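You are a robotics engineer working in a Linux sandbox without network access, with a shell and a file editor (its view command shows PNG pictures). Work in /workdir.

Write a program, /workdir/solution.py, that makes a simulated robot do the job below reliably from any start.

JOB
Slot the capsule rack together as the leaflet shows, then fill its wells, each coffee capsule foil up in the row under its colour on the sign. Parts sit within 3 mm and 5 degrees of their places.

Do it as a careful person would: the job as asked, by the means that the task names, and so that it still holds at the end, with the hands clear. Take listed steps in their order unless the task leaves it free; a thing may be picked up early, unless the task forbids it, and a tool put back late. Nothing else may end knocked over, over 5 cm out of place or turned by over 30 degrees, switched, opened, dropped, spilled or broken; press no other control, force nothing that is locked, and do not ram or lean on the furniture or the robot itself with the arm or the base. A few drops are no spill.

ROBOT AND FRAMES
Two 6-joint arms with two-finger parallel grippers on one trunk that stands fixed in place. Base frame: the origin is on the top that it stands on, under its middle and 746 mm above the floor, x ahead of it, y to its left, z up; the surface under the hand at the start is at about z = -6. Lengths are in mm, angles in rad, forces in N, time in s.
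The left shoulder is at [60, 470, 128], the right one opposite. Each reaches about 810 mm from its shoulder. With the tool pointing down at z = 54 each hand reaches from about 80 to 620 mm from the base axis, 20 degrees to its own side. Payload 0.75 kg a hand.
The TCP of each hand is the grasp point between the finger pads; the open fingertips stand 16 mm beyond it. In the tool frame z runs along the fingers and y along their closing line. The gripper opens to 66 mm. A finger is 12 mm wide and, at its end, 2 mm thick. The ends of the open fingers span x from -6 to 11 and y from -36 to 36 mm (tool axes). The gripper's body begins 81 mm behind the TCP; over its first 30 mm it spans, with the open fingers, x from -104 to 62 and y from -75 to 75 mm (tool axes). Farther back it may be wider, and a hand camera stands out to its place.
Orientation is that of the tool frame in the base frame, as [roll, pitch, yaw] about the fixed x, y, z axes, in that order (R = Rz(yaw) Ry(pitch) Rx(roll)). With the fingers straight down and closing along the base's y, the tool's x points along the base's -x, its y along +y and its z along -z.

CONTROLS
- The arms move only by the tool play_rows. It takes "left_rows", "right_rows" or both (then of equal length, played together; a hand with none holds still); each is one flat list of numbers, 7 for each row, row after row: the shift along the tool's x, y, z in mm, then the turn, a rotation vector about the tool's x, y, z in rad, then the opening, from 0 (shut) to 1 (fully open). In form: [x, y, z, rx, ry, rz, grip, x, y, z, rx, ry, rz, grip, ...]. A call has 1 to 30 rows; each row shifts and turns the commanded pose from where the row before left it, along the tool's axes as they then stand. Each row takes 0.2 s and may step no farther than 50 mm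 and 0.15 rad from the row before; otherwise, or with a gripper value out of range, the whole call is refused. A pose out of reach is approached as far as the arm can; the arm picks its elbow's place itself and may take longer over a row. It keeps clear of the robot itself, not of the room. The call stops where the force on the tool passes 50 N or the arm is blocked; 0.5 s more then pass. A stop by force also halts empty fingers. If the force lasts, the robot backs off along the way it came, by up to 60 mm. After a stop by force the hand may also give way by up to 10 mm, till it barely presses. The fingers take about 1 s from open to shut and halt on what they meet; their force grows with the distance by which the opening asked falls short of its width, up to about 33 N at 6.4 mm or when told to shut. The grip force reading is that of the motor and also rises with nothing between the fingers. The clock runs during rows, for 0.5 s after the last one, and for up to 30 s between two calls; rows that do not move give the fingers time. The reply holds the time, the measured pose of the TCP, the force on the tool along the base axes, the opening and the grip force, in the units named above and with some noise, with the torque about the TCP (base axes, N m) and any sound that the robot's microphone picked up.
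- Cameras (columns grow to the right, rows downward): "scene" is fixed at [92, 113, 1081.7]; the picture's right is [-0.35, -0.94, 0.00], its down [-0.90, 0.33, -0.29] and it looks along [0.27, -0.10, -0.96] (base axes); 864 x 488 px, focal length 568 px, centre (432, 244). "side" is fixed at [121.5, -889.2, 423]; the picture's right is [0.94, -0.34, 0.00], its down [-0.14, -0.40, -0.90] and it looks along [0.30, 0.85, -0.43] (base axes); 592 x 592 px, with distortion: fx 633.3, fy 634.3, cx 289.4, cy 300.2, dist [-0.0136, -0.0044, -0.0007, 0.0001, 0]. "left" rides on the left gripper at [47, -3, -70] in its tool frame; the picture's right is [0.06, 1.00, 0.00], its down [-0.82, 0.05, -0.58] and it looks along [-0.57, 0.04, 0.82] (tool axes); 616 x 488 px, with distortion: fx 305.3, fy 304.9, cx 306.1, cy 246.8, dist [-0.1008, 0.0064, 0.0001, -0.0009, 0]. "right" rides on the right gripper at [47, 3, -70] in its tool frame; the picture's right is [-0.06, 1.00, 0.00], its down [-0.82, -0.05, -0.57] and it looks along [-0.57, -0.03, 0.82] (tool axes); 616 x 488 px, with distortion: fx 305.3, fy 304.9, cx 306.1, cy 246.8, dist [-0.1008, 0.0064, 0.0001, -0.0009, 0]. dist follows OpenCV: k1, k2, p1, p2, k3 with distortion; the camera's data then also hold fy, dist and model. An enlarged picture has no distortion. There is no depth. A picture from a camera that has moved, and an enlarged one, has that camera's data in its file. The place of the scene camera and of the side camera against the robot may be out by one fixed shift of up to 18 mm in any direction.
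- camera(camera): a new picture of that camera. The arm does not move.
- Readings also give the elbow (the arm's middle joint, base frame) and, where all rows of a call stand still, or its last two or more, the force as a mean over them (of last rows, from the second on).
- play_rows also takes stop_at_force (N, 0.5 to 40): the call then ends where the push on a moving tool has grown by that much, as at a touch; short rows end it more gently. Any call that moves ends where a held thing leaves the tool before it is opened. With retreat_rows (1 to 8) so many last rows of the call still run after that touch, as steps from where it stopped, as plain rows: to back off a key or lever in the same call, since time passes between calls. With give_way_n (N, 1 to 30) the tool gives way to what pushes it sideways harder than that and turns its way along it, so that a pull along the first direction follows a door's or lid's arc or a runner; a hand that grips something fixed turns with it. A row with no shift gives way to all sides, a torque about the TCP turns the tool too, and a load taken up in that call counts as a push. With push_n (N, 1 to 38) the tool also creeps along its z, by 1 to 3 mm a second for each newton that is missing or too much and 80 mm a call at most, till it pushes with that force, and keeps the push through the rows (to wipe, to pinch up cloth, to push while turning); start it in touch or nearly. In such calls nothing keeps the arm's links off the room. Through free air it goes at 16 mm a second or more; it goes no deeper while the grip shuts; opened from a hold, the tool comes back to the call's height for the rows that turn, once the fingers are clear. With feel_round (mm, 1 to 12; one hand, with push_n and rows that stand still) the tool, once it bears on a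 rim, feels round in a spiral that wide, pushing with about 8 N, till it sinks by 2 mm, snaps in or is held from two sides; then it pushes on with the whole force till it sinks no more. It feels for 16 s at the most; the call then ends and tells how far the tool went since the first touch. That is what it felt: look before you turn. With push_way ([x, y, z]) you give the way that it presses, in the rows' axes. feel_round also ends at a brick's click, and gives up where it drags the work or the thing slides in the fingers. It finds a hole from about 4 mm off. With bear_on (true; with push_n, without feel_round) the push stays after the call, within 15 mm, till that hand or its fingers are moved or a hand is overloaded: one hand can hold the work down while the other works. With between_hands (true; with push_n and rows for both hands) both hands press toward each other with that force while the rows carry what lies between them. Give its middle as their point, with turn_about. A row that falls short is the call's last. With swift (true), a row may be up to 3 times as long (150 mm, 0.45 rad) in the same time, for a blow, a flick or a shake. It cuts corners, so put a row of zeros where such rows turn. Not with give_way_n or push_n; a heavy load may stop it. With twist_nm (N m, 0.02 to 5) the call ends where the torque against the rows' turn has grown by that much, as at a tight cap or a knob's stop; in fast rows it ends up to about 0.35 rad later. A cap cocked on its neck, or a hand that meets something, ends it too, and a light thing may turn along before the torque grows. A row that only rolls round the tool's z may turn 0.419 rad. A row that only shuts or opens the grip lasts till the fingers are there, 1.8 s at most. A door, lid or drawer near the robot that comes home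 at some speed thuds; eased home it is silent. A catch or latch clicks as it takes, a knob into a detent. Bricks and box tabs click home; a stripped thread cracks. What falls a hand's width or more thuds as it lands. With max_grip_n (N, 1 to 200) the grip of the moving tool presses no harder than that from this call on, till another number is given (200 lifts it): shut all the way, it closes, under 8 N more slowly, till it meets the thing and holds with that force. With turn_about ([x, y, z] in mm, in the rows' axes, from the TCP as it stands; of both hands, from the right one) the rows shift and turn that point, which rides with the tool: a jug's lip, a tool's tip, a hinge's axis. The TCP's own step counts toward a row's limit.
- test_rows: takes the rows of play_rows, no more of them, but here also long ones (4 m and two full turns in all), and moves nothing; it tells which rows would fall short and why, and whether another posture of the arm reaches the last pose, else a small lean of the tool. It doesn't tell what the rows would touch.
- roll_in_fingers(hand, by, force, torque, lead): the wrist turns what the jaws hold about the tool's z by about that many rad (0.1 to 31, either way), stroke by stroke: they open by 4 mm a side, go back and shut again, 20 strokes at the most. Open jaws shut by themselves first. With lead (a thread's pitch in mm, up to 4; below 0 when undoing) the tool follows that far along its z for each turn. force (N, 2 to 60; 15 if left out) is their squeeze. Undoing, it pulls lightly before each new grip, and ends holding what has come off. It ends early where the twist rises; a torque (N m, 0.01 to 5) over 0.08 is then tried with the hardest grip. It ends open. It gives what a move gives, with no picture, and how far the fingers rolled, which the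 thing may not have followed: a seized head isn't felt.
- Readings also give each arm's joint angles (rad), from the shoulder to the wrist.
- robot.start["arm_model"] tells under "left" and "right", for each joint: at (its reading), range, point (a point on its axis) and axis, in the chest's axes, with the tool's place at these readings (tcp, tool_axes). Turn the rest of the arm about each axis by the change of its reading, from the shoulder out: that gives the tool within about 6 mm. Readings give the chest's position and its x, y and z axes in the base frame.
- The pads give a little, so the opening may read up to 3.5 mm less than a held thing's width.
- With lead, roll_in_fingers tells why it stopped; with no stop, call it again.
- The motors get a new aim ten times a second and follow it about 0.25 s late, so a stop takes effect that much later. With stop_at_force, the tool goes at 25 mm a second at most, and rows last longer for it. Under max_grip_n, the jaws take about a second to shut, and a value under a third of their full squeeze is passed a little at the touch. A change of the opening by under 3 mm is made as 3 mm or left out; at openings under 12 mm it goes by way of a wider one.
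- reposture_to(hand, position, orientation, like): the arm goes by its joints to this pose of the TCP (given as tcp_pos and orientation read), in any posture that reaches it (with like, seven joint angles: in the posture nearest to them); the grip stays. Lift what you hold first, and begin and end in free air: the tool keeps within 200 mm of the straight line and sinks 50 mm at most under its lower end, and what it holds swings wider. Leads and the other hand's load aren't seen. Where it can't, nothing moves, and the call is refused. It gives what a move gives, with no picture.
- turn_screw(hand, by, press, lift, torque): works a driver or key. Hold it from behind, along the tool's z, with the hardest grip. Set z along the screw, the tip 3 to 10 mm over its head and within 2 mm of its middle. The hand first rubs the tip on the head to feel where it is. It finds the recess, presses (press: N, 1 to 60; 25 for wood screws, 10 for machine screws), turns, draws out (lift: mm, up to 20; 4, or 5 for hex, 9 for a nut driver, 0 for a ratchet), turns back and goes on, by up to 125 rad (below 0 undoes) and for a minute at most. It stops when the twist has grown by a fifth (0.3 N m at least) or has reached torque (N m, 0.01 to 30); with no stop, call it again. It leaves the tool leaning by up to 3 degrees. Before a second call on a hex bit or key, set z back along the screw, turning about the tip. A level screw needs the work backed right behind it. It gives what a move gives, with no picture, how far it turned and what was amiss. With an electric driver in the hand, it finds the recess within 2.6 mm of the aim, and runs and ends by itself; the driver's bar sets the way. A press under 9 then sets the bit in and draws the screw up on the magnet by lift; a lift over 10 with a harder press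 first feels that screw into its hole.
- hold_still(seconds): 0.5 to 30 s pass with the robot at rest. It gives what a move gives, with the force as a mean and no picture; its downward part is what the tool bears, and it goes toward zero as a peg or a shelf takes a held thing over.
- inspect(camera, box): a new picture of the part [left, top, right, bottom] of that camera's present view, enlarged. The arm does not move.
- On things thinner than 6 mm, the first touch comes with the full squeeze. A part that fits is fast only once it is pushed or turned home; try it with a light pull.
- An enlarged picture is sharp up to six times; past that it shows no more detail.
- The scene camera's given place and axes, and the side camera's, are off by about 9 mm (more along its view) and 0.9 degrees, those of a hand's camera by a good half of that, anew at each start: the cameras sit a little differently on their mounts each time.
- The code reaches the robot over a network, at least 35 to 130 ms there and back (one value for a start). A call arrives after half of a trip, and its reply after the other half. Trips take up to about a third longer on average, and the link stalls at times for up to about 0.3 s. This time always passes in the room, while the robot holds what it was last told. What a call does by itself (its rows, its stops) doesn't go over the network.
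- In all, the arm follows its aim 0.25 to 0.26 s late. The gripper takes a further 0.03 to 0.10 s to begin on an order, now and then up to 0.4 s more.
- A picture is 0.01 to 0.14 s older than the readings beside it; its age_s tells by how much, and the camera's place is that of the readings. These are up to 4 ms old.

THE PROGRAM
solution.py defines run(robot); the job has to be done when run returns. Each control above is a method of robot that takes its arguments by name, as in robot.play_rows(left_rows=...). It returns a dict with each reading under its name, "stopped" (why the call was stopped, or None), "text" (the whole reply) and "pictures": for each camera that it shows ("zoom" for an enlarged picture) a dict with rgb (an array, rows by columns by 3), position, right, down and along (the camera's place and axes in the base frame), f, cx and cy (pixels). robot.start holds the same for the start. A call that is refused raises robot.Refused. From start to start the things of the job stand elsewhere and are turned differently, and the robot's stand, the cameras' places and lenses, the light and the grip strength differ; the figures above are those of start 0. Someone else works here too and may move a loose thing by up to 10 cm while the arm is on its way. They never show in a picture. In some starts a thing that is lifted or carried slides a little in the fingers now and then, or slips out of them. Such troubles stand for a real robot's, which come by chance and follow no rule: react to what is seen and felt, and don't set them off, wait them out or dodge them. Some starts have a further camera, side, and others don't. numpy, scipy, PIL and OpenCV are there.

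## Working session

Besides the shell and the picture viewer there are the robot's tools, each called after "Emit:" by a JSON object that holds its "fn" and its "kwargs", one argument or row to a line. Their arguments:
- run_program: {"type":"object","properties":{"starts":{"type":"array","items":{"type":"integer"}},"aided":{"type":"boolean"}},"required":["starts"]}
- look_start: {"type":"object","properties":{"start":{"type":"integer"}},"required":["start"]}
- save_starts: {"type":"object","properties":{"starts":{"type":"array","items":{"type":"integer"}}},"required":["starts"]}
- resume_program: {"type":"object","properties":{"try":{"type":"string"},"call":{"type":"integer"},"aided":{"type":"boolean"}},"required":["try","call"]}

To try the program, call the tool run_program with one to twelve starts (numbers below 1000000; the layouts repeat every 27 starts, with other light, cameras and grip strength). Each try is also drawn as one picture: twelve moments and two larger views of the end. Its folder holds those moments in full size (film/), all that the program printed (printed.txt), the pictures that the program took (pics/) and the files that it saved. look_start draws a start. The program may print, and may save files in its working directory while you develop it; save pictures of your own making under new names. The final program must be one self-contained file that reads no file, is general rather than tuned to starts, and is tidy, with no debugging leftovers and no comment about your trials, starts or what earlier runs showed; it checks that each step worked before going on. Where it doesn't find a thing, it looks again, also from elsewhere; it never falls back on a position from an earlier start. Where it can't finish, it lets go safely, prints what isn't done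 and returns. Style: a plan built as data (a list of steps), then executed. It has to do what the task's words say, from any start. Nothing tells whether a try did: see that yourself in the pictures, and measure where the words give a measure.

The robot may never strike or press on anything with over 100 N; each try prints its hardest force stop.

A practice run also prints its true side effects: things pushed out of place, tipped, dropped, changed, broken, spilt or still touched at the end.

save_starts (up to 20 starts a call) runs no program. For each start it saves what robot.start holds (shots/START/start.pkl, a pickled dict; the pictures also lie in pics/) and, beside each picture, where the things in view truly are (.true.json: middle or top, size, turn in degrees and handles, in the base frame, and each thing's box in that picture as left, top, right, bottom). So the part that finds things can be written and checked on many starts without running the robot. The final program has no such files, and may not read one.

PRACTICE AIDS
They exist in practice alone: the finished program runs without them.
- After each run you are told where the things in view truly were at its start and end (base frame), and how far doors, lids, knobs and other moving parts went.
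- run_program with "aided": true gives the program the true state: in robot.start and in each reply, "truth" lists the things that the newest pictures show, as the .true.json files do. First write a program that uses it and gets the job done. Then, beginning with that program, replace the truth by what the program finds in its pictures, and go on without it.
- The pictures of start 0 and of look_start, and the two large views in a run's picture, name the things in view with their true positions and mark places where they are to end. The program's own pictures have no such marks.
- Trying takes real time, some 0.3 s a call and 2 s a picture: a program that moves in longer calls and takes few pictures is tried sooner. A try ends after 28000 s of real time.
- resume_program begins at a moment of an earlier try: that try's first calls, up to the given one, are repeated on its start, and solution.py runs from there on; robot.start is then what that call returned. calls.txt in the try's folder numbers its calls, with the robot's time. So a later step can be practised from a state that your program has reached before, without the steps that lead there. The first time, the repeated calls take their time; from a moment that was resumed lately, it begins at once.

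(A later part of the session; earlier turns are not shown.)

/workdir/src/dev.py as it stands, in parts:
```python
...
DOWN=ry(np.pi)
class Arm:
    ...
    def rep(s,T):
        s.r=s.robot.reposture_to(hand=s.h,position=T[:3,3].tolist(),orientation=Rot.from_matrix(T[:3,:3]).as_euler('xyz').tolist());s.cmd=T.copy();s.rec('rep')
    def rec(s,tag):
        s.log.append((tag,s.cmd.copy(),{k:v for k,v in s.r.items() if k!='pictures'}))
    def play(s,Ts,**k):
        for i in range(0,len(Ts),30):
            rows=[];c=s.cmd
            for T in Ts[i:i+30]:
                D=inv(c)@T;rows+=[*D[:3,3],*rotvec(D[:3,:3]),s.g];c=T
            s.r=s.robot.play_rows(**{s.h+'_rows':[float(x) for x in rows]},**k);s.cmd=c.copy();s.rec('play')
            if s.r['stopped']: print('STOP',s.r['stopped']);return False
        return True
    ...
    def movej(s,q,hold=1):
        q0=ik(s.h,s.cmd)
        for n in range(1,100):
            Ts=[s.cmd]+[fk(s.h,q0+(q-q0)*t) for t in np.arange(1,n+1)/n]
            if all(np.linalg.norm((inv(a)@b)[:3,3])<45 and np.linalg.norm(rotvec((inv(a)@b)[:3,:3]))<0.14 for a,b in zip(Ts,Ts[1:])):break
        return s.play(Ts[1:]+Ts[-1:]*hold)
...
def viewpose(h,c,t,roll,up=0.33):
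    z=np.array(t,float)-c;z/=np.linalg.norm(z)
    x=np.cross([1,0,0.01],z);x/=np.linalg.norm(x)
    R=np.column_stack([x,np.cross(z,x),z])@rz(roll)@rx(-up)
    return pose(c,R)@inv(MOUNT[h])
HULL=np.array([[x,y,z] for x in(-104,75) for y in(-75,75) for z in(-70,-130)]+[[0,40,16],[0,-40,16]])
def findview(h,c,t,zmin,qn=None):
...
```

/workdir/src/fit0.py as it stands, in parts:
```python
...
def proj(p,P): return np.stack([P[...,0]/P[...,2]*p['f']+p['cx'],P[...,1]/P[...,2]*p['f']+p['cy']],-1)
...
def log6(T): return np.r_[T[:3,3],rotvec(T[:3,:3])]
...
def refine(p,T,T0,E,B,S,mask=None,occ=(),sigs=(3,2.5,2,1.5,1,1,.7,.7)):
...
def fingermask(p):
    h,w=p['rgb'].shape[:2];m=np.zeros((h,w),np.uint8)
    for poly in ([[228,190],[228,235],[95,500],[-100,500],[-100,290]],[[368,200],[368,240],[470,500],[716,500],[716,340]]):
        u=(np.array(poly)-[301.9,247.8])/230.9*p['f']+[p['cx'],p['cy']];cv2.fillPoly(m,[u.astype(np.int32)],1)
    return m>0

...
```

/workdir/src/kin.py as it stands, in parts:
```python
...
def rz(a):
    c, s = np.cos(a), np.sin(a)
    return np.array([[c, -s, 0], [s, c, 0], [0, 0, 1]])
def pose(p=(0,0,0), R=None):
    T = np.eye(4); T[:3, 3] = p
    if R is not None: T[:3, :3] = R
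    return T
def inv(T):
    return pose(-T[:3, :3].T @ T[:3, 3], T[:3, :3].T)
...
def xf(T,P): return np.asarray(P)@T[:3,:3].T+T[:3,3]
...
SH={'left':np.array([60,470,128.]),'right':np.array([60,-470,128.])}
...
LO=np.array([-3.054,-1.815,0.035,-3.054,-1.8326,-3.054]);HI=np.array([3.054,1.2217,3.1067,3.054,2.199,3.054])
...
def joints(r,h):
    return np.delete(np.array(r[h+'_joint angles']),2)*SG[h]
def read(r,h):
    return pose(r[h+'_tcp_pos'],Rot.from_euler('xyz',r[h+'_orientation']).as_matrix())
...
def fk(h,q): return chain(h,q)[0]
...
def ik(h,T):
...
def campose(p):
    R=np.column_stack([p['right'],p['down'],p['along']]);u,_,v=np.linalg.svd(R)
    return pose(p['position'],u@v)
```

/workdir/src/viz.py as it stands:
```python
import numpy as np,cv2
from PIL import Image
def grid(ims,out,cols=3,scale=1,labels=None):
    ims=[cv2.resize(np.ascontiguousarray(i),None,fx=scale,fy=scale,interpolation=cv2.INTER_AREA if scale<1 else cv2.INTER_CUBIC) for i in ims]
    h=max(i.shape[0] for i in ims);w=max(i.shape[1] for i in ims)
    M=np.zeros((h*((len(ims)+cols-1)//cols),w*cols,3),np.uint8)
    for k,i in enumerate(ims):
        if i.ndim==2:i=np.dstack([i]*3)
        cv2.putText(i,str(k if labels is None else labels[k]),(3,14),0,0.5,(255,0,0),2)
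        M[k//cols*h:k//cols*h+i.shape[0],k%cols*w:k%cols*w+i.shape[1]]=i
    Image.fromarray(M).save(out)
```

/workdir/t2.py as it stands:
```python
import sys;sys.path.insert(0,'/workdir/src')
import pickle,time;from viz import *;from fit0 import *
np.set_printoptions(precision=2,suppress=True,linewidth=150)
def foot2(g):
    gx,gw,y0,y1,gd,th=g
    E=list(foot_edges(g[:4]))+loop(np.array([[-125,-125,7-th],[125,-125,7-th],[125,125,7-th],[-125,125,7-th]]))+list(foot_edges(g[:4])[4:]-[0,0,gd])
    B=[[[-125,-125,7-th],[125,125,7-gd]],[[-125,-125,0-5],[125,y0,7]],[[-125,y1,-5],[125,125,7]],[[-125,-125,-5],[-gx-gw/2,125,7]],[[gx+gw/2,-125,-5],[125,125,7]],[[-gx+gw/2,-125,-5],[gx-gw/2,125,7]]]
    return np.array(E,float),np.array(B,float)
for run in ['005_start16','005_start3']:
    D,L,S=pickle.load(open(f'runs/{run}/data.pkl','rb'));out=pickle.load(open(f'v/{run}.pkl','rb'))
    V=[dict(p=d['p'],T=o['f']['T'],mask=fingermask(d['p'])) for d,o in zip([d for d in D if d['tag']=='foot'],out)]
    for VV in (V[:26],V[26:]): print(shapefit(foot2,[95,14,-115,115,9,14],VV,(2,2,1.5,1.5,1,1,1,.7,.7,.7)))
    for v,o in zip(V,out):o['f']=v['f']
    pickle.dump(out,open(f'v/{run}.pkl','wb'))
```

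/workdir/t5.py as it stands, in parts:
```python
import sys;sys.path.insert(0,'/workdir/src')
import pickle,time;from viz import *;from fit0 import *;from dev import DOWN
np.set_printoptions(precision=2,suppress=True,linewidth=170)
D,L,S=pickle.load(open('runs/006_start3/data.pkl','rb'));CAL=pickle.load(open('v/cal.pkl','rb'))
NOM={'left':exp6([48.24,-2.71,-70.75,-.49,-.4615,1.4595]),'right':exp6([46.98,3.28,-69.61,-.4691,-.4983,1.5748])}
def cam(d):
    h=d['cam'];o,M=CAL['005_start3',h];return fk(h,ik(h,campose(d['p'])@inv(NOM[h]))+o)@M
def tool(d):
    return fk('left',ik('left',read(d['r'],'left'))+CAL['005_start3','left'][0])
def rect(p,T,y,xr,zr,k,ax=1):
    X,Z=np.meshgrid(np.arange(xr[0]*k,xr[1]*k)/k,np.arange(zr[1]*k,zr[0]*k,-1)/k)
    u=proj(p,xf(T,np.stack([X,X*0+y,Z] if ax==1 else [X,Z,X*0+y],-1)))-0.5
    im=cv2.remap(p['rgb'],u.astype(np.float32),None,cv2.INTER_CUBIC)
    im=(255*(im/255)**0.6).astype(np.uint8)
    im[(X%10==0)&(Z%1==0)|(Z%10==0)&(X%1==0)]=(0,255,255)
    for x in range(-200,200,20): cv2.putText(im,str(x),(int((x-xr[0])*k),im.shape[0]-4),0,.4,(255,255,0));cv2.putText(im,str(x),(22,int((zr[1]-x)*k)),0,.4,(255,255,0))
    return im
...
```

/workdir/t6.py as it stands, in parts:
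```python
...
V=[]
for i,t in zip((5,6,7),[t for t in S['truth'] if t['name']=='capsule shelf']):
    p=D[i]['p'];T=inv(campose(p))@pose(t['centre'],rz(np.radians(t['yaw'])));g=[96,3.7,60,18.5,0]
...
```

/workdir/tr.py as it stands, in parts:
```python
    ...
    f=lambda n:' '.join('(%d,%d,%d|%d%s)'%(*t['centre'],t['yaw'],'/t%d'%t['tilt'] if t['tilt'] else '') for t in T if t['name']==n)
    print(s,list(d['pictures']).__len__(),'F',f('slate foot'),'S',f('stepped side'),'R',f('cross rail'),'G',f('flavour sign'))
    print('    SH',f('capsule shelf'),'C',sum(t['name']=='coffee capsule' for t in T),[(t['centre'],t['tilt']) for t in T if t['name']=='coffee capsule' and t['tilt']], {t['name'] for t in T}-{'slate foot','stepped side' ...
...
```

View /workdir/v/a.png

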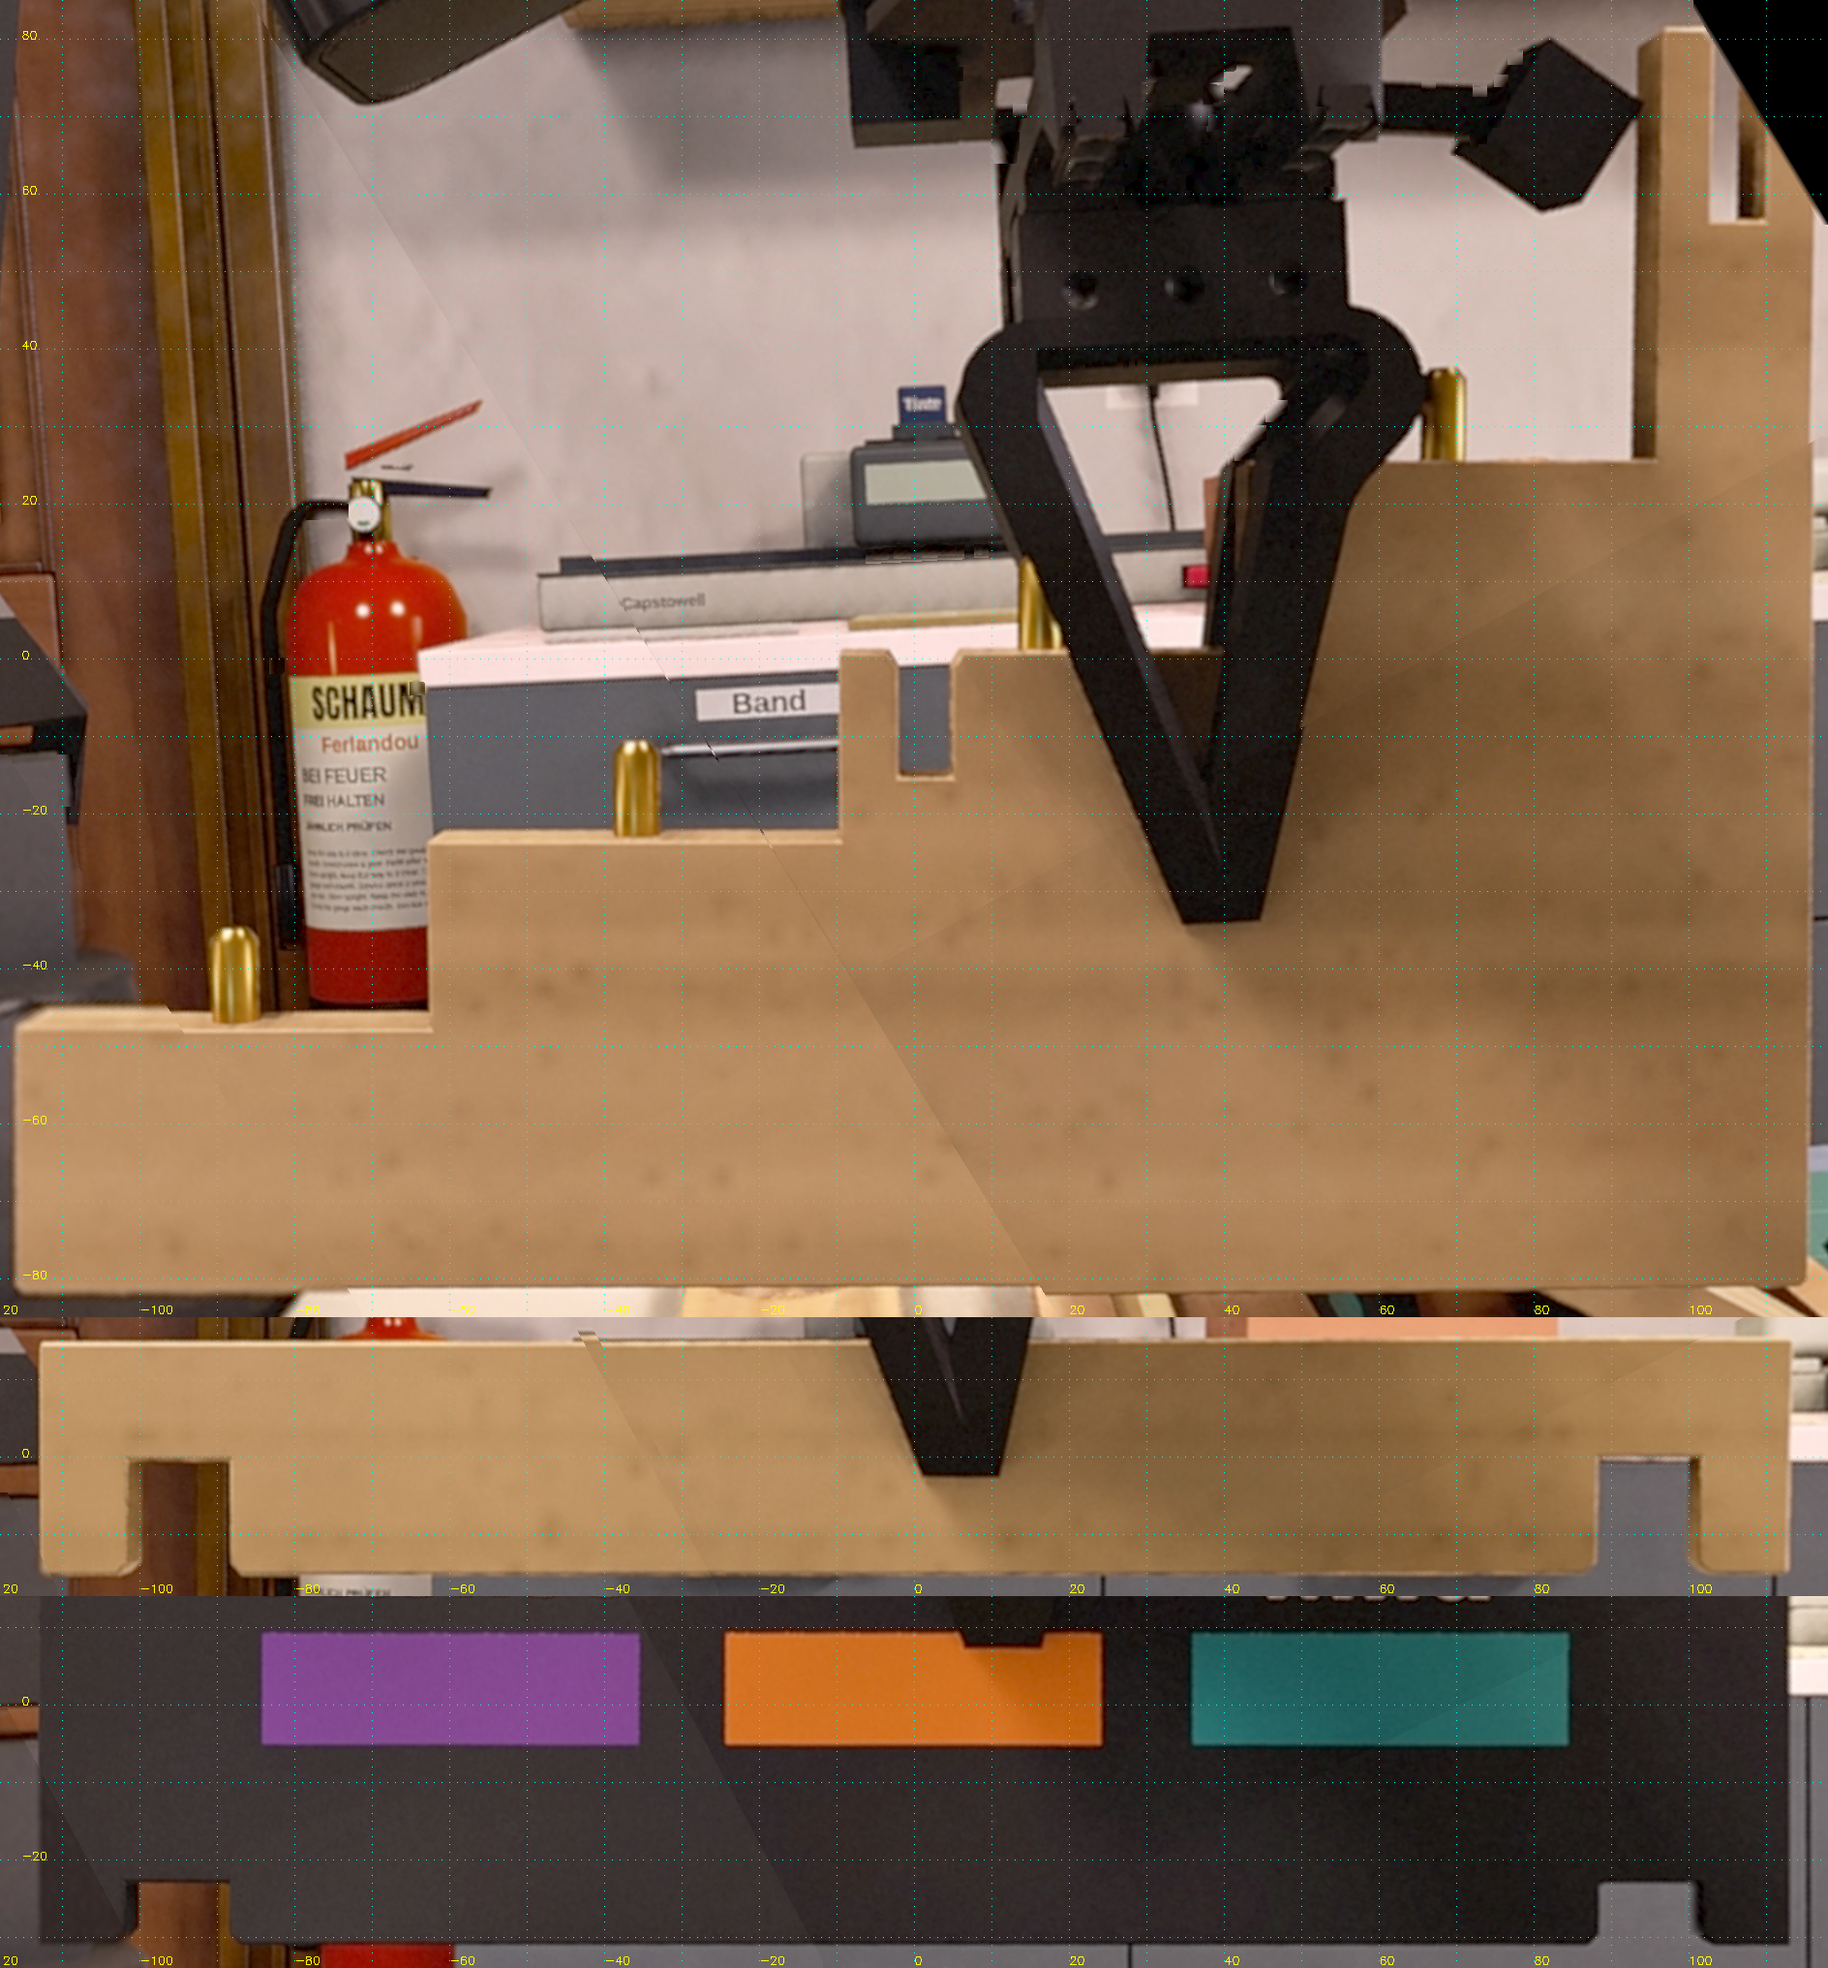

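```bash
cd /workdir
cat > solution.py <<'E'
import sys;sys.path.insert(0,'/workdir/src')
from dev import *
from fit0 import proj
import os
def run(robot):
    A={h:Arm(robot,h) for h in SH};D=[]
    TR={}
    for t in robot.start['truth']: TR.setdefault(t['name'],[]).append(pose(t['centre'],rz(np.radians(t['yaw']))))
    def snap(h,tag,cam=None,box=None):
        cam=cam or h
        p=robot.inspect(camera=cam,box=box)['pictures']['zoom'] if box else robot.camera(camera=cam)['pictures'][cam]
        D.append(dict(h=h,tag=tag,cam=cam,p=p,r=A[h].log[-1][2],cmd=A[h].cmd.copy()))
    def zoom(tag,P,k,cam='scene'):
        p=robot.start['pictures'][cam];u=proj(p,xf(inv(campose(p)),P));h,w=p['rgb'].shape[:2];s=np.array([w,h])/k/2
        u=np.clip(u,s,np.array([w,h])-s)
        snap('left',tag,cam,[float(x) for x in (*(u-s),*(u+s))])
    park=np.array([0,-0.7,1.75,0,1.9,0.])
    for h,a in A.items():
        a.rep(pose(a.T[:3,3]+[-40,0,60],DOWN));a.movej(park);a.movej(np.array([1.4*(1 if h=='left' else -1),-.2,1.5,0,1.7,0]))
    F=TR['slate foot'][0][:3,3]
    snap('left','scene','scene');zoom('all',F,1);zoom('footz',F,2.5);zoom('holder',TR['flavour sign'][0][:3,3]+[20,0,30],2.5)
    for S in TR['capsule shelf']: zoom('shelf',S[:3,3],4)
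    rng=np.random.default_rng(0)
    for h,a in A.items():
        n=0
        a.movej(park)
        while n<14:
            c=F+rng.uniform([-250,-250,150],[100,250,350])
            T=viewpose(h,c,F,rng.uniform(0,6.28),0.4);q=ik(h,T)
            if q is None or q[2]<0.4 or q[4]<0.3 or np.any(q<LO+0.1) or np.any(q>HI-0.1): continue
            H=xf(T,HULL)
            if H[:,2].min()<(215 if h=='left' and H[:,1].max()>190 else 80) or H[:,0].max()>560: continue
            q0=ik(h,a.cmd)
            if any(((H:=xf(fk(h,q0+(q-q0)*t),HULL))[:,2].min()<(205 if h=='left' and H[:,1].max()>190 and H[:,0].max()>420 else 70)) or H[:,0].max()>600 for t in np.linspace(0,1,15)): continue
            a.movej(q,2);snap(h,'foot',box=[60,0,556,390]);n+=1
        q=ik(h,pose([300,300*(1 if h=='left' else -1),200],DOWN));a.movej(q)
        for g in (1,.5,0,1):
            a.g=g;a.play([a.cmd]*2);snap(h,'finger',box=[170,110,440,324])
        a.movej(park)
    if os.getcwd().endswith('start3'):
        a=A['left'];r=A['right']
        q=findview('right',[250,-260,300],[250,200,280],45);r.movej(q)
        for yaw in (0,np.pi/2):
            a.movej(ik('left',pose([250,200,190],rz(yaw)@DOWN))-pickle.load(open('/workdir/v/cal.pkl','rb'))['005_start3','left'][0])
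            for g in (0,1):
                a.g=g;a.play([a.cmd]*2);snap('left','shape','right',[170,20,440,234])
        snap('left','shape','right',[0,0,616,488])
        a.movej(park)
        q=findview('right',F+[-30,-150,220],F,45);r.movej(q)
        for d in [-3]*14+[3]*16:
            q=q+d*1e-3;r.play([fk('right',q)]);snap('right','step',box=[140,0,470,260]);r.play([r.cmd]*3);snap('right','step',box=[140,0,470,260])
    pickle.dump((D,{h:a.log for h,a in A.items()},robot.start),open('data.pkl','wb'))
E
```

```text
(no output)
```

Emit:
{"fn": "run_program", "kwargs": {
  "starts": [3,6,9,12,29,35],
  "aided": true
}}

```text
start 3: the program ran to its end; ended at 226 s after 227 calls; force stops 0; side effects: none; picture: runs/007_start3/film.png
truly, at the start (base frame, mm): slate foot middle [332.0, 24.0, 7.0], turned -90.0 degrees; stepped side middle [503.0, 333.0, 88.0], turned -90.0 degrees; stepped side middle [457.0, 333.0, 88.0], turned -90.0 degrees; cross rail middle [371.0, 334.0, 23.0], turned -90.0 degrees; flavour sign middle [413.0, 333.0, 39.0], turned -90.0 degrees; capsule shelf middle [297.0, 334.0, 8.0], turned -89.0 degrees; coffee capsule middle [363.0, -171.0, 12.0], turned -90.0 degrees; coffee capsule middle [363.0, -319.0, 12.0], turned 4.0 degrees; coffee capsule middle [363.0, -245.0, 12.0], turned -43.0 degrees; capsule shelf middle [92.0, 235.0, 4.0], turned -55.0 degrees; coffee capsule middle [431.0, -246.0, 12.0], turned 145.0 degrees; coffee capsule middle [499.0, -172.0, 12.0], turned -74.0 degrees; coffee capsule middle [431.0, -172.0, 12.0], turned 98.0 degrees; capsule shelf middle [291.0, -281.0, 8.0], turned -91.0 degrees; coffee capsule middle [431.0, -394.0, 12.0], turned -121.0 degrees; coffee capsule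 middle [312.0, -451.0, 8.0], turned 109.0 degrees
truly, at the end (base frame, mm): slate foot middle [332.0, 24.0, 7.0], turned -90.0 degrees; stepped side middle [503.0, 333.0, 88.0], turned -90.0 degrees; stepped side middle [457.0, 333.0, 88.0], turned -90.0 degrees; cross rail middle [371.0, 334.0, 23.0], turned -90.0 degrees; flavour sign middle [413.0, 333.0, 39.0], turned -90.0 degrees; capsule shelf middle [297.0, 334.0, 8.0], turned -89.0 degrees; coffee capsule middle [363.0, -171.0, 12.0], turned -90.0 degrees; coffee capsule middle [363.0, -319.0, 12.0], turned 4.0 degrees; coffee capsule middle [363.0, -245.0, 12.0], turned -43.0 degrees; capsule shelf middle [92.0, 235.0, 4.0], turned -55.0 degrees; coffee capsule middle [431.0, -246.0, 12.0], turned 145.0 degrees; coffee capsule middle [499.0, -172.0, 12.0], turned -74.0 degrees; coffee capsule middle [431.0, -172.0, 12.0], turned 98.0 degrees; capsule shelf middle [291.0, -281.0, 8.0], turned -91.0 degrees; coffee capsule middle [431.0, -394.0, 12.0], turned -121.0 degrees; coffee capsule middle [312.0, -451.0, 8.0], turned 109.0 degrees

start 6: the program ran to its end; ended at 171 s after 95 calls; force stops 0; side effects: none; picture: runs/007_start6/film.png
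truly, at the start (base frame, mm): slate foot middle [357.0, 81.0, 8.0], turned -90.0 degrees; stepped side middle [530.0, 390.0, 89.0], turned -90.0 degrees; stepped side middle [484.0, 390.0, 89.0], turned -90.0 degrees; cross rail middle [398.0, 390.0, 24.0], turned -90.0 degrees; flavour sign middle [440.0, 390.0, 40.0], turned -90.0 degrees; capsule shelf middle [290.0, 365.0, 9.0], turned 83.0 degrees; coffee capsule middle [388.0, -115.0, 13.0], turned -90.0 degrees; coffee capsule middle [387.0, -263.0, 13.0], turned 4.0 degrees; coffee capsule middle [388.0, -189.0, 13.0], turned -43.0 degrees; capsule shelf middle [193.0, 378.0, 9.0], turned 89.0 degrees; coffee capsule middle [456.0, -189.0, 13.0], turned 145.0 degrees; coffee capsule middle [527.0, -91.0, 13.0], turned 135.0 degrees; coffee capsule middle [456.0, -115.0, 13.0], turned 98.0 degrees; capsule shelf middle [316.0, -224.0, 9.0], turned -91.0 degrees; coffee capsule middle [455.0, -337.0, 13.0], turned -121.0 degrees; coffee capsule middle [387.0, -337.0, 13.0], turned 51.0 degrees
truly, at the end (base frame, mm): slate foot middle [357.0, 81.0, 8.0], turned -90.0 degrees; stepped side middle [530.0, 390.0, 89.0], turned -90.0 degrees; stepped side middle [484.0, 390.0, 89.0], turned -90.0 degrees; cross rail middle [398.0, 390.0, 24.0], turned -90.0 degrees; flavour sign middle [440.0, 390.0, 40.0], turned -90.0 degrees; capsule shelf middle [290.0, 365.0, 9.0], turned 83.0 degrees; coffee capsule middle [388.0, -115.0, 13.0], turned -90.0 degrees; coffee capsule middle [387.0, -263.0, 13.0], turned 4.0 degrees; coffee capsule middle [388.0, -189.0, 13.0], turned -43.0 degrees; capsule shelf middle [193.0, 378.0, 9.0], turned 89.0 degrees; coffee capsule middle [456.0, -189.0, 13.0], turned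 145.0 degrees; coffee capsule middle [527.0, -91.0, 13.0], turned 135.0 degrees; coffee capsule middle [456.0, -115.0, 13.0], turned 98.0 degrees; capsule shelf middle [316.0, -224.0, 9.0], turned -91.0 degrees; coffee capsule middle [455.0, -337.0, 13.0], turned -121.0 degrees; coffee capsule middle [387.0, -337.0, 13.0], turned 51.0 degrees

start 9: the program ran to its end; ended at 176 s after 94 calls; force stops 0; side effects: none; picture: runs/007_start9/film.png
truly, at the start (base frame, mm): slate foot middle [465.0, 84.0, 6.0], turned -177.0 degrees; stepped side middle [540.0, 409.0, 87.0], turned -87.0 degrees; stepped side middle [494.0, 407.0, 87.0], turned -87.0 degrees; cross rail middle [408.0, 401.0, 22.0], turned -87.0 degrees; flavour sign middle [450.0, 404.0, 38.0], turned -87.0 degrees; capsule shelf middle [335.0, 397.0, 7.0], turned -85.0 degrees; coffee capsule middle [432.0, -103.0, 11.0], turned -87.0 degrees; coffee capsule middle [441.0, -251.0, 11.0], turned 7.0 degrees; coffee capsule middle [300.0, -37.0, 11.0], turned -148.0 degrees; capsule shelf middle [233.0, 422.0, 7.0], turned -105.0 degrees; coffee capsule middle [470.0, -181.0, 11.0], turned -80.0 degrees; coffee capsule middle [568.0, -95.0, 11.0], turned -71.0 degrees; coffee capsule middle [500.0, -99.0, 11.0], turned 101.0 degrees; capsule shelf middle [367.0, -217.0, 7.0], turned -88.0 degrees; coffee capsule middle [368.0, -383.0, 8.0], turned 143.0 degrees; coffee capsule middle [446.0, -325.0, 11.0], turned 54.0 degrees
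truly, at the end (base frame, mm): slate foot middle [465.0, 84.0, 6.0], turned -177.0 degrees; stepped side middle [540.0, 409.0, 87.0], turned -87.0 degrees; stepped side middle [494.0, 407.0, 87.0], turned -87.0 degrees; cross rail middle [408.0, 401.0, 22.0], turned -87.0 degrees; flavour sign middle [450.0, 404.0, 38.0], turned -87.0 degrees; capsule shelf middle [335.0, 397.0, 7.0], turned -85.0 degrees; coffee capsule middle [432.0, -103.0, 11.0], turned -87.0 degrees; coffee capsule middle [441.0, -251.0, 11.0], turned 7.0 degrees; coffee capsule middle [300.0, -37.0, 11.0], turned -148.0 degrees; capsule shelf middle [233.0, 422.0, 7.0], turned -105.0 degrees; coffee capsule middle [470.0, -181.0, 11.0], turned -80.0 degrees; coffee capsule middle [568.0, -95.0, 11.0], turned -71.0 degrees; coffee capsule middle [500.0, -99.0, 11.0], turned 101.0 degrees; capsule shelf middle [367.0, -217.0, 7.0], turned -88.0 degrees; coffee capsule middle [368.0, -383.0, 8.0], turned 143.0 degrees; coffee capsule middle [446.0, -325.0, 11.0], turned 54.0 degrees

start 12: the program ran to its end; ended at 170 s after 93 calls; force stops 0; side effects: none; picture: runs/007_start12/film.png
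truly, at the start (base frame, mm): slate foot middle [453.0, 84.0, 13.0], turned 175.0 degrees; stepped side middle [573.0, 334.0, 94.0], turned -95.0 degrees; stepped side middle [527.0, 338.0, 94.0], turned -95.0 degrees; cross rail middle [442.0, 345.0, 29.0], turned -95.0 degrees; flavour sign middle [483.0, 342.0, 45.0], turned -95.0 degrees; capsule shelf middle [368.0, 351.0, 14.0], turned -93.0 degrees; coffee capsule middle [370.0, -101.0, 18.0], turned 111.0 degrees; coffee capsule middle [188.0, -114.0, 15.0], turned -12.0 degrees; coffee capsule middle [386.0, -231.0, 18.0], turned -48.0 degrees; capsule shelf middle [224.0, 259.0, 13.0], turned 69.0 degrees; coffee capsule middle [383.0, -304.0, 18.0], turned -158.0 degrees; coffee capsule middle [534.0, -150.0, 18.0], turned -174.0 degrees; coffee capsule middle [460.0, -163.0, 18.0], turned 93.0 degrees; capsule shelf middle [311.0, -261.0, 14.0], turned -96.0 degrees; coffee capsule middle [441.0, -384.0, 18.0], turned -126.0 degrees; coffee capsule middle [373.0, -379.0, 18.0], turned 46.0 degrees
truly, at the end (base frame, mm): slate foot middle [453.0, 84.0, 13.0], turned 175.0 degrees; stepped side middle [573.0, 334.0, 94.0], turned -95.0 degrees; stepped side middle [527.0, 338.0, 94.0], turned -95.0 degrees; cross rail middle [442.0, 345.0, 29.0], turned -95.0 degrees; flavour sign middle [483.0, 342.0, 45.0], turned -95.0 degrees; capsule shelf middle [368.0, 351.0, 14.0], turned -93.0 degrees; coffee capsule middle [370.0, -101.0, 18.0], turned 111.0 degrees; coffee capsule middle [188.0, -114.0, 15.0], turned -12.0 degrees; coffee capsule middle [386.0, -231.0, 18.0], turned -48.0 degrees; capsule shelf middle [224.0, 259.0, 13.0], turned 69.0 degrees; coffee capsule middle [383.0, -304.0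, 18.0], turned -158.0 degrees; coffee capsule middle [534.0, -150.0, 18.0], turned -174.0 degrees; coffee capsule middle [460.0, -163.0, 18.0], turned 93.0 degrees; capsule shelf middle [311.0, -261.0, 14.0], turned -96.0 degrees; coffee capsule middle [441.0, -384.0, 18.0], turned -126.0 degrees; coffee capsule middle [373.0, -379.0, 18.0], turned 46.0 degrees

start 29: the program ran to its end; ended at 162 s after 94 calls; force stops 0; side effects: none; picture: runs/007_start29/film.png
truly, at the start (base frame, mm): slate foot middle [431.0, 45.0, 7.0], turned -90.0 degrees; stepped side middle [570.0, 344.0, 88.0], turned -91.0 degrees; stepped side middle [524.0, 345.0, 88.0], turned -91.0 degrees; cross rail middle [438.0, 346.0, 23.0], turned -91.0 degrees; flavour sign middle [480.0, 346.0, 39.0], turned -91.0 degrees; capsule shelf middle [259.0, 410.0, 8.0], turned 32.0 degrees; coffee capsule middle [422.0, -159.0, 12.0], turned -91.0 degrees; coffee capsule middle [419.0, -307.0, 12.0], turned 3.0 degrees; coffee capsule middle [421.0, -233.0, 12.0], turned -44.0 degrees; capsule shelf middle [199.0, 248.0, 6.0], turned 13.0 degrees; coffee capsule middle [488.0, -234.0, 12.0], turned 144.0 degrees; coffee capsule middle [558.0, -161.0, 12.0], turned -75.0 degrees; coffee capsule middle [490.0, -160.0, 12.0], turned 97.0 degrees; capsule shelf middle [348.0, -267.0, 8.0], turned -92.0 degrees; coffee capsule middle [486.0, -382.0, 12.0], turned -122.0 degrees; coffee capsule middle [418.0, -381.0, 12.0], turned 50.0 degrees
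truly, at the end (base frame, mm): slate foot middle [431.0, 45.0, 7.0], turned -90.0 degrees; stepped side middle [570.0, 344.0, 88.0], turned -91.0 degrees; stepped side middle [524.0, 345.0, 88.0], turned -91.0 degrees; cross rail middle [438.0, 346.0, 23.0], turned -91.0 degrees; flavour sign middle [480.0, 346.0, 39.0], turned -91.0 degrees; capsule shelf middle [259.0, 410.0, 8.0], turned 32.0 degrees; coffee capsule middle [422.0, -159.0, 12.0], turned -91.0 degrees; coffee capsule middle [419.0, -307.0, 12.0], turned 3.0 degrees; coffee capsule middle [421.0, -233.0, 12.0], turned -44.0 degrees; capsule shelf middle [199.0, 248.0, 6.0], turned 13.0 degrees; coffee capsule middle [488.0, -234.0, 12.0], turned 144.0 degrees; coffee capsule middle [558.0, -161.0, 12.0], turned -75.0 degrees; coffee capsule middle [490.0, -160.0, 12.0], turned 97.0 degrees; capsule shelf middle [348.0, -267.0, 8.0], turned -92.0 degrees; coffee capsule middle [486.0, -382.0, 12.0], turned -122.0 degrees; coffee capsule middle [418.0, -381.0, 12.0], turned 50.0 degrees

start 35: the program ran to its end; ended at 159 s after 94 calls; force stops 0; side effects: none; picture: runs/007_start35/film.png
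truly, at the start (base frame, mm): slate foot middle [348.0, 102.0, 11.0], turned -92.0 degrees; stepped side middle [532.0, 404.0, 92.0], turned -92.0 degrees; stepped side middle [486.0, 406.0, 92.0], turned -92.0 degrees; cross rail middle [400.0, 410.0, 27.0], turned -92.0 degrees; flavour sign middle [442.0, 408.0, 43.0], turned -92.0 degrees; capsule shelf middle [326.0, 413.0, 12.0], turned -91.0 degrees; coffee capsule middle [372.0, -94.0, 16.0], turned -92.0 degrees; coffee capsule middle [366.0, -242.0, 16.0], turned 2.0 degrees; coffee capsule middle [369.0, -168.0, 16.0], turned -45.0 degrees; capsule shelf middle [211.0, 404.0, 12.0], turned -89.0 degrees; coffee capsule middle [437.0, -171.0, 16.0], turned 143.0 degrees; coffee capsule middle [511.0, -26.0, 16.0], turned 106.0 degrees; coffee capsule middle [477.0, -96.0, 16.0], turned 54.0 degrees; capsule shelf middle [296.0, -201.0, 12.0], turned -93.0 degrees; coffee capsule middle [431.0, -319.0, 16.0], turned -123.0 degrees; coffee capsule middle [363.0, -316.0, 16.0], turned 49.0 degrees
truly, at the end (base frame, mm): slate foot middle [348.0, 102.0, 11.0], turned -92.0 degrees; stepped side middle [532.0, 404.0, 92.0], turned -92.0 degrees; stepped side middle [486.0, 406.0, 92.0], turned -92.0 degrees; cross rail middle [400.0, 410.0, 27.0], turned -92.0 degrees; flavour sign middle [442.0, 408.0, 43.0], turned -92.0 degrees; capsule shelf middle [326.0, 413.0, 12.0], turned -91.0 degrees; coffee capsule middle [372.0, -94.0, 16.0], turned -92.0 degrees; coffee capsule middle [366.0, -242.0, 16.0], turned 2.0 degrees; coffee capsule middle [369.0, -168.0, 16.0], turned -45.0 degrees; capsule shelf middle [211.0, 404.0, 12.0], turned -89.0 degrees; coffee capsule middle [437.0, -171.0, 16.0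], turned 143.0 degrees; coffee capsule middle [511.0, -26.0, 16.0], turned 106.0 degrees; coffee capsule middle [477.0, -96.0, 16.0], turned 54.0 degrees; capsule shelf middle [296.0, -201.0, 12.0], turned -93.0 degrees; coffee capsule middle [431.0, -319.0, 16.0], turned -123.0 degrees; coffee capsule middle [363.0, -316.0, 16.0], turned 49.0 degrees
```

```bash
cd /workdir; ls -l --time-style=full-iso runs/007*/data.pkl | cut -c30-
```

```text
92859 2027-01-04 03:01:12.345873275 +0000 runs/007_start12/data.pkl
97013 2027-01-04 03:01:08.893873129 +0000 runs/007_start29/data.pkl
51190 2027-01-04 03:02:25.089876343 +0000 runs/007_start3/data.pkl
97117 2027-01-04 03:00:47.537872228 +0000 runs/007_start35/data.pkl
01298 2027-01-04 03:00:59.377872728 +0000 runs/007_start6/data.pkl
97207 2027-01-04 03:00:54.897872539 +0000 runs/007_start9/data.pkl
```

```bash
cd /workdir
cat > t7.py <<'E'
from t5 import *
D,L,S=pickle.load(open('runs/007_start3/data.pkl','rb'))
Sh=[d for d in D if d['tag']=='shape'];ims=[]
for i,d in enumerate(Sh[:4]):
    T=inv(cam(d))@tool(d)@pose(R=rx(np.pi)@rz(0 if i<2 else -np.pi/2))
    ims.append(rect(d['p'],T,0,(-125,105),(-25,215),4))
grid([ims[0],ims[2],ims[3],cv2.resize(Sh[4]['p']['rgb'],None,fx=1.49,fy=1.49)],'v/a.png',2)
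grid([d['p']['rgb'] for d in D if d['tag']=='finger'][:6],'v/b.png',3,.8)
St=[d for d in D if d['tag']=='step']
exec(open('t2.py').read().split('for run')[0]);t=S['truth'][0];F=pose(t['centre'],rz(np.radians(t['yaw'])));g=[95.4,13,-115,115,9,14]
R=[]
for d in St:
    p=d['p'];T0=inv(cam(d))@F
    if not R: F=cam(d)@fit(p,T0,*foot2(g),np.diag([2]*3+[.01]*3)**2,fingermask(p))['T'];T0=inv(cam(d))@F
    f=refine(p,T0,T0,*foot2(g),np.diag([2]*3+[.01]*3)**2,fingermask(p))
    o,M=CAL['005_start3','right']
    qc=ik('right',campose(p)@inv(NOM['right']));qr=ik('right',read(d['r'],'right'));qj=joints(d['r'],'right')
    R.append([log6(inv(f['T'])@inv(fk('right',q+o)@M)@F)*[1,1,1,1e3,1e3,1e3] for q in (qc,qr,qj)]+[qc*1e3,qr*1e3,qj*1e3])
R=np.array(R)
for k in range(3):print('cam,tcp,joint'.split(',')[k],R[::2,k].std(0),R[1::2,k].std(0),R[1:28:2,k].mean(0)-R[31::2,k].mean(0))
print('qc-qr',(R[::2,3]-R[::2,4]).std(0),(R[1::2,3]-R[1::2,4]).std(0))
for j in range(6):print(j,' '.join('%.0f'%x for x in np.diff(R[1::2,3,j])),'|',' '.join('%.0f'%x for x in np.diff(R[1::2,4,j])),'|',(R[1::2,3,j]-R[::2,3,j]).std().round(1))
E
python3 t7.py
```

```text
cam [0.13 0.18 0.15 0.82 0.41 0.18] [0.12 0.11 0.11 0.64 0.34 0.14] [-0.04 -0.02  0.01  0.53 -0.27 -0.03]
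tcp [0.16 0.16 0.16 0.99 0.65 0.54] [0.18 0.14 0.15 0.88 0.73 0.52] [ 0.05  0.03 -0.06  0.41 -0.75 -0.07]
joint [0.27 0.4  0.21 1.08 0.5  0.74] [0.31 0.31 0.24 1.05 0.57 0.73] [ 0.13  0.14  0.01  0.48 -0.21 -0.34]
qc-qr [0.53 0.63 0.97 0.96 0.82 1.12] [0.47 0.66 0.96 0.85 0.88 0.99]
0 -1 -1 -2 -5 -4 -4 -4 -3 -3 -2 -3 -3 -3 1 1 3 2 4 2 3 3 2 8 0 6 1 2 2 3 | -2 -0 -2 -4 -4 -4 -4 -3 -3 -3 -2 -4 -2 -0 2 2 3 3 1 5 2 2 7 0 5 1 3 2 4 | 0.4
1 0 -1 1 -0 -0 -0 -0 -0 -2 -3 -1 -2 -6 0 -1 -0 1 -1 0 -0 0 0 -1 1 3 4 2 5 2 | 0 1 -1 -1 2 -1 -1 1 -3 -2 -2 -2 -5 -0 1 0 -0 -1 1 -1 1 -0 -1 -1 4 5 2 5 1 | 0.3
2 -0 1 -7 0 -1 -5 -1 -1 -4 -4 -4 -6 -1 -1 0 1 -2 8 -0 5 6 0 5 1 1 1 13 -1 3 | -0 -0 -5 0 -3 -2 -1 -4 -1 -6 -3 -7 -1 -0 -1 -0 -0 8 -0 6 5 1 4 3 1 0 11 -1 5 | 0.6
3 -2 -12 -1 -1 -1 -3 -2 -3 -3 -6 -3 -3 -5 2 2 1 2 7 3 4 3 5 -2 6 -1 6 7 -0 4 | -0 -13 -0 -4 -1 -3 -1 -2 -4 -7 -3 -2 -6 3 -1 3 0 9 3 2 5 5 -1 5 -1 6 6 1 4 | 0.6
4 -9 -3 2 -5 1 -4 -1 -6 -1 -3 -2 -1 -6 -1 0 1 5 5 1 2 -0 11 -0 0 8 4 -0 2 0 | -10 -2 1 -6 2 -7 -0 -4 -3 -2 -3 -0 -5 -2 1 2 4 4 2 0 2 9 -1 -1 8 5 -0 2 -1 | 0.5
5 -0 -1 -2 -5 -3 -3 -3 -1 -1 -2 -2 -3 -2 0 -0 2 1 3 2 2 2 -0 15 0 5 0 1 2 4 | -2 -0 -3 -4 -4 -4 -3 -1 -2 -2 -2 -4 -1 -1 2 -1 5 1 -1 5 -1 1 15 0 5 1 1 1 4 | 0.4
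```

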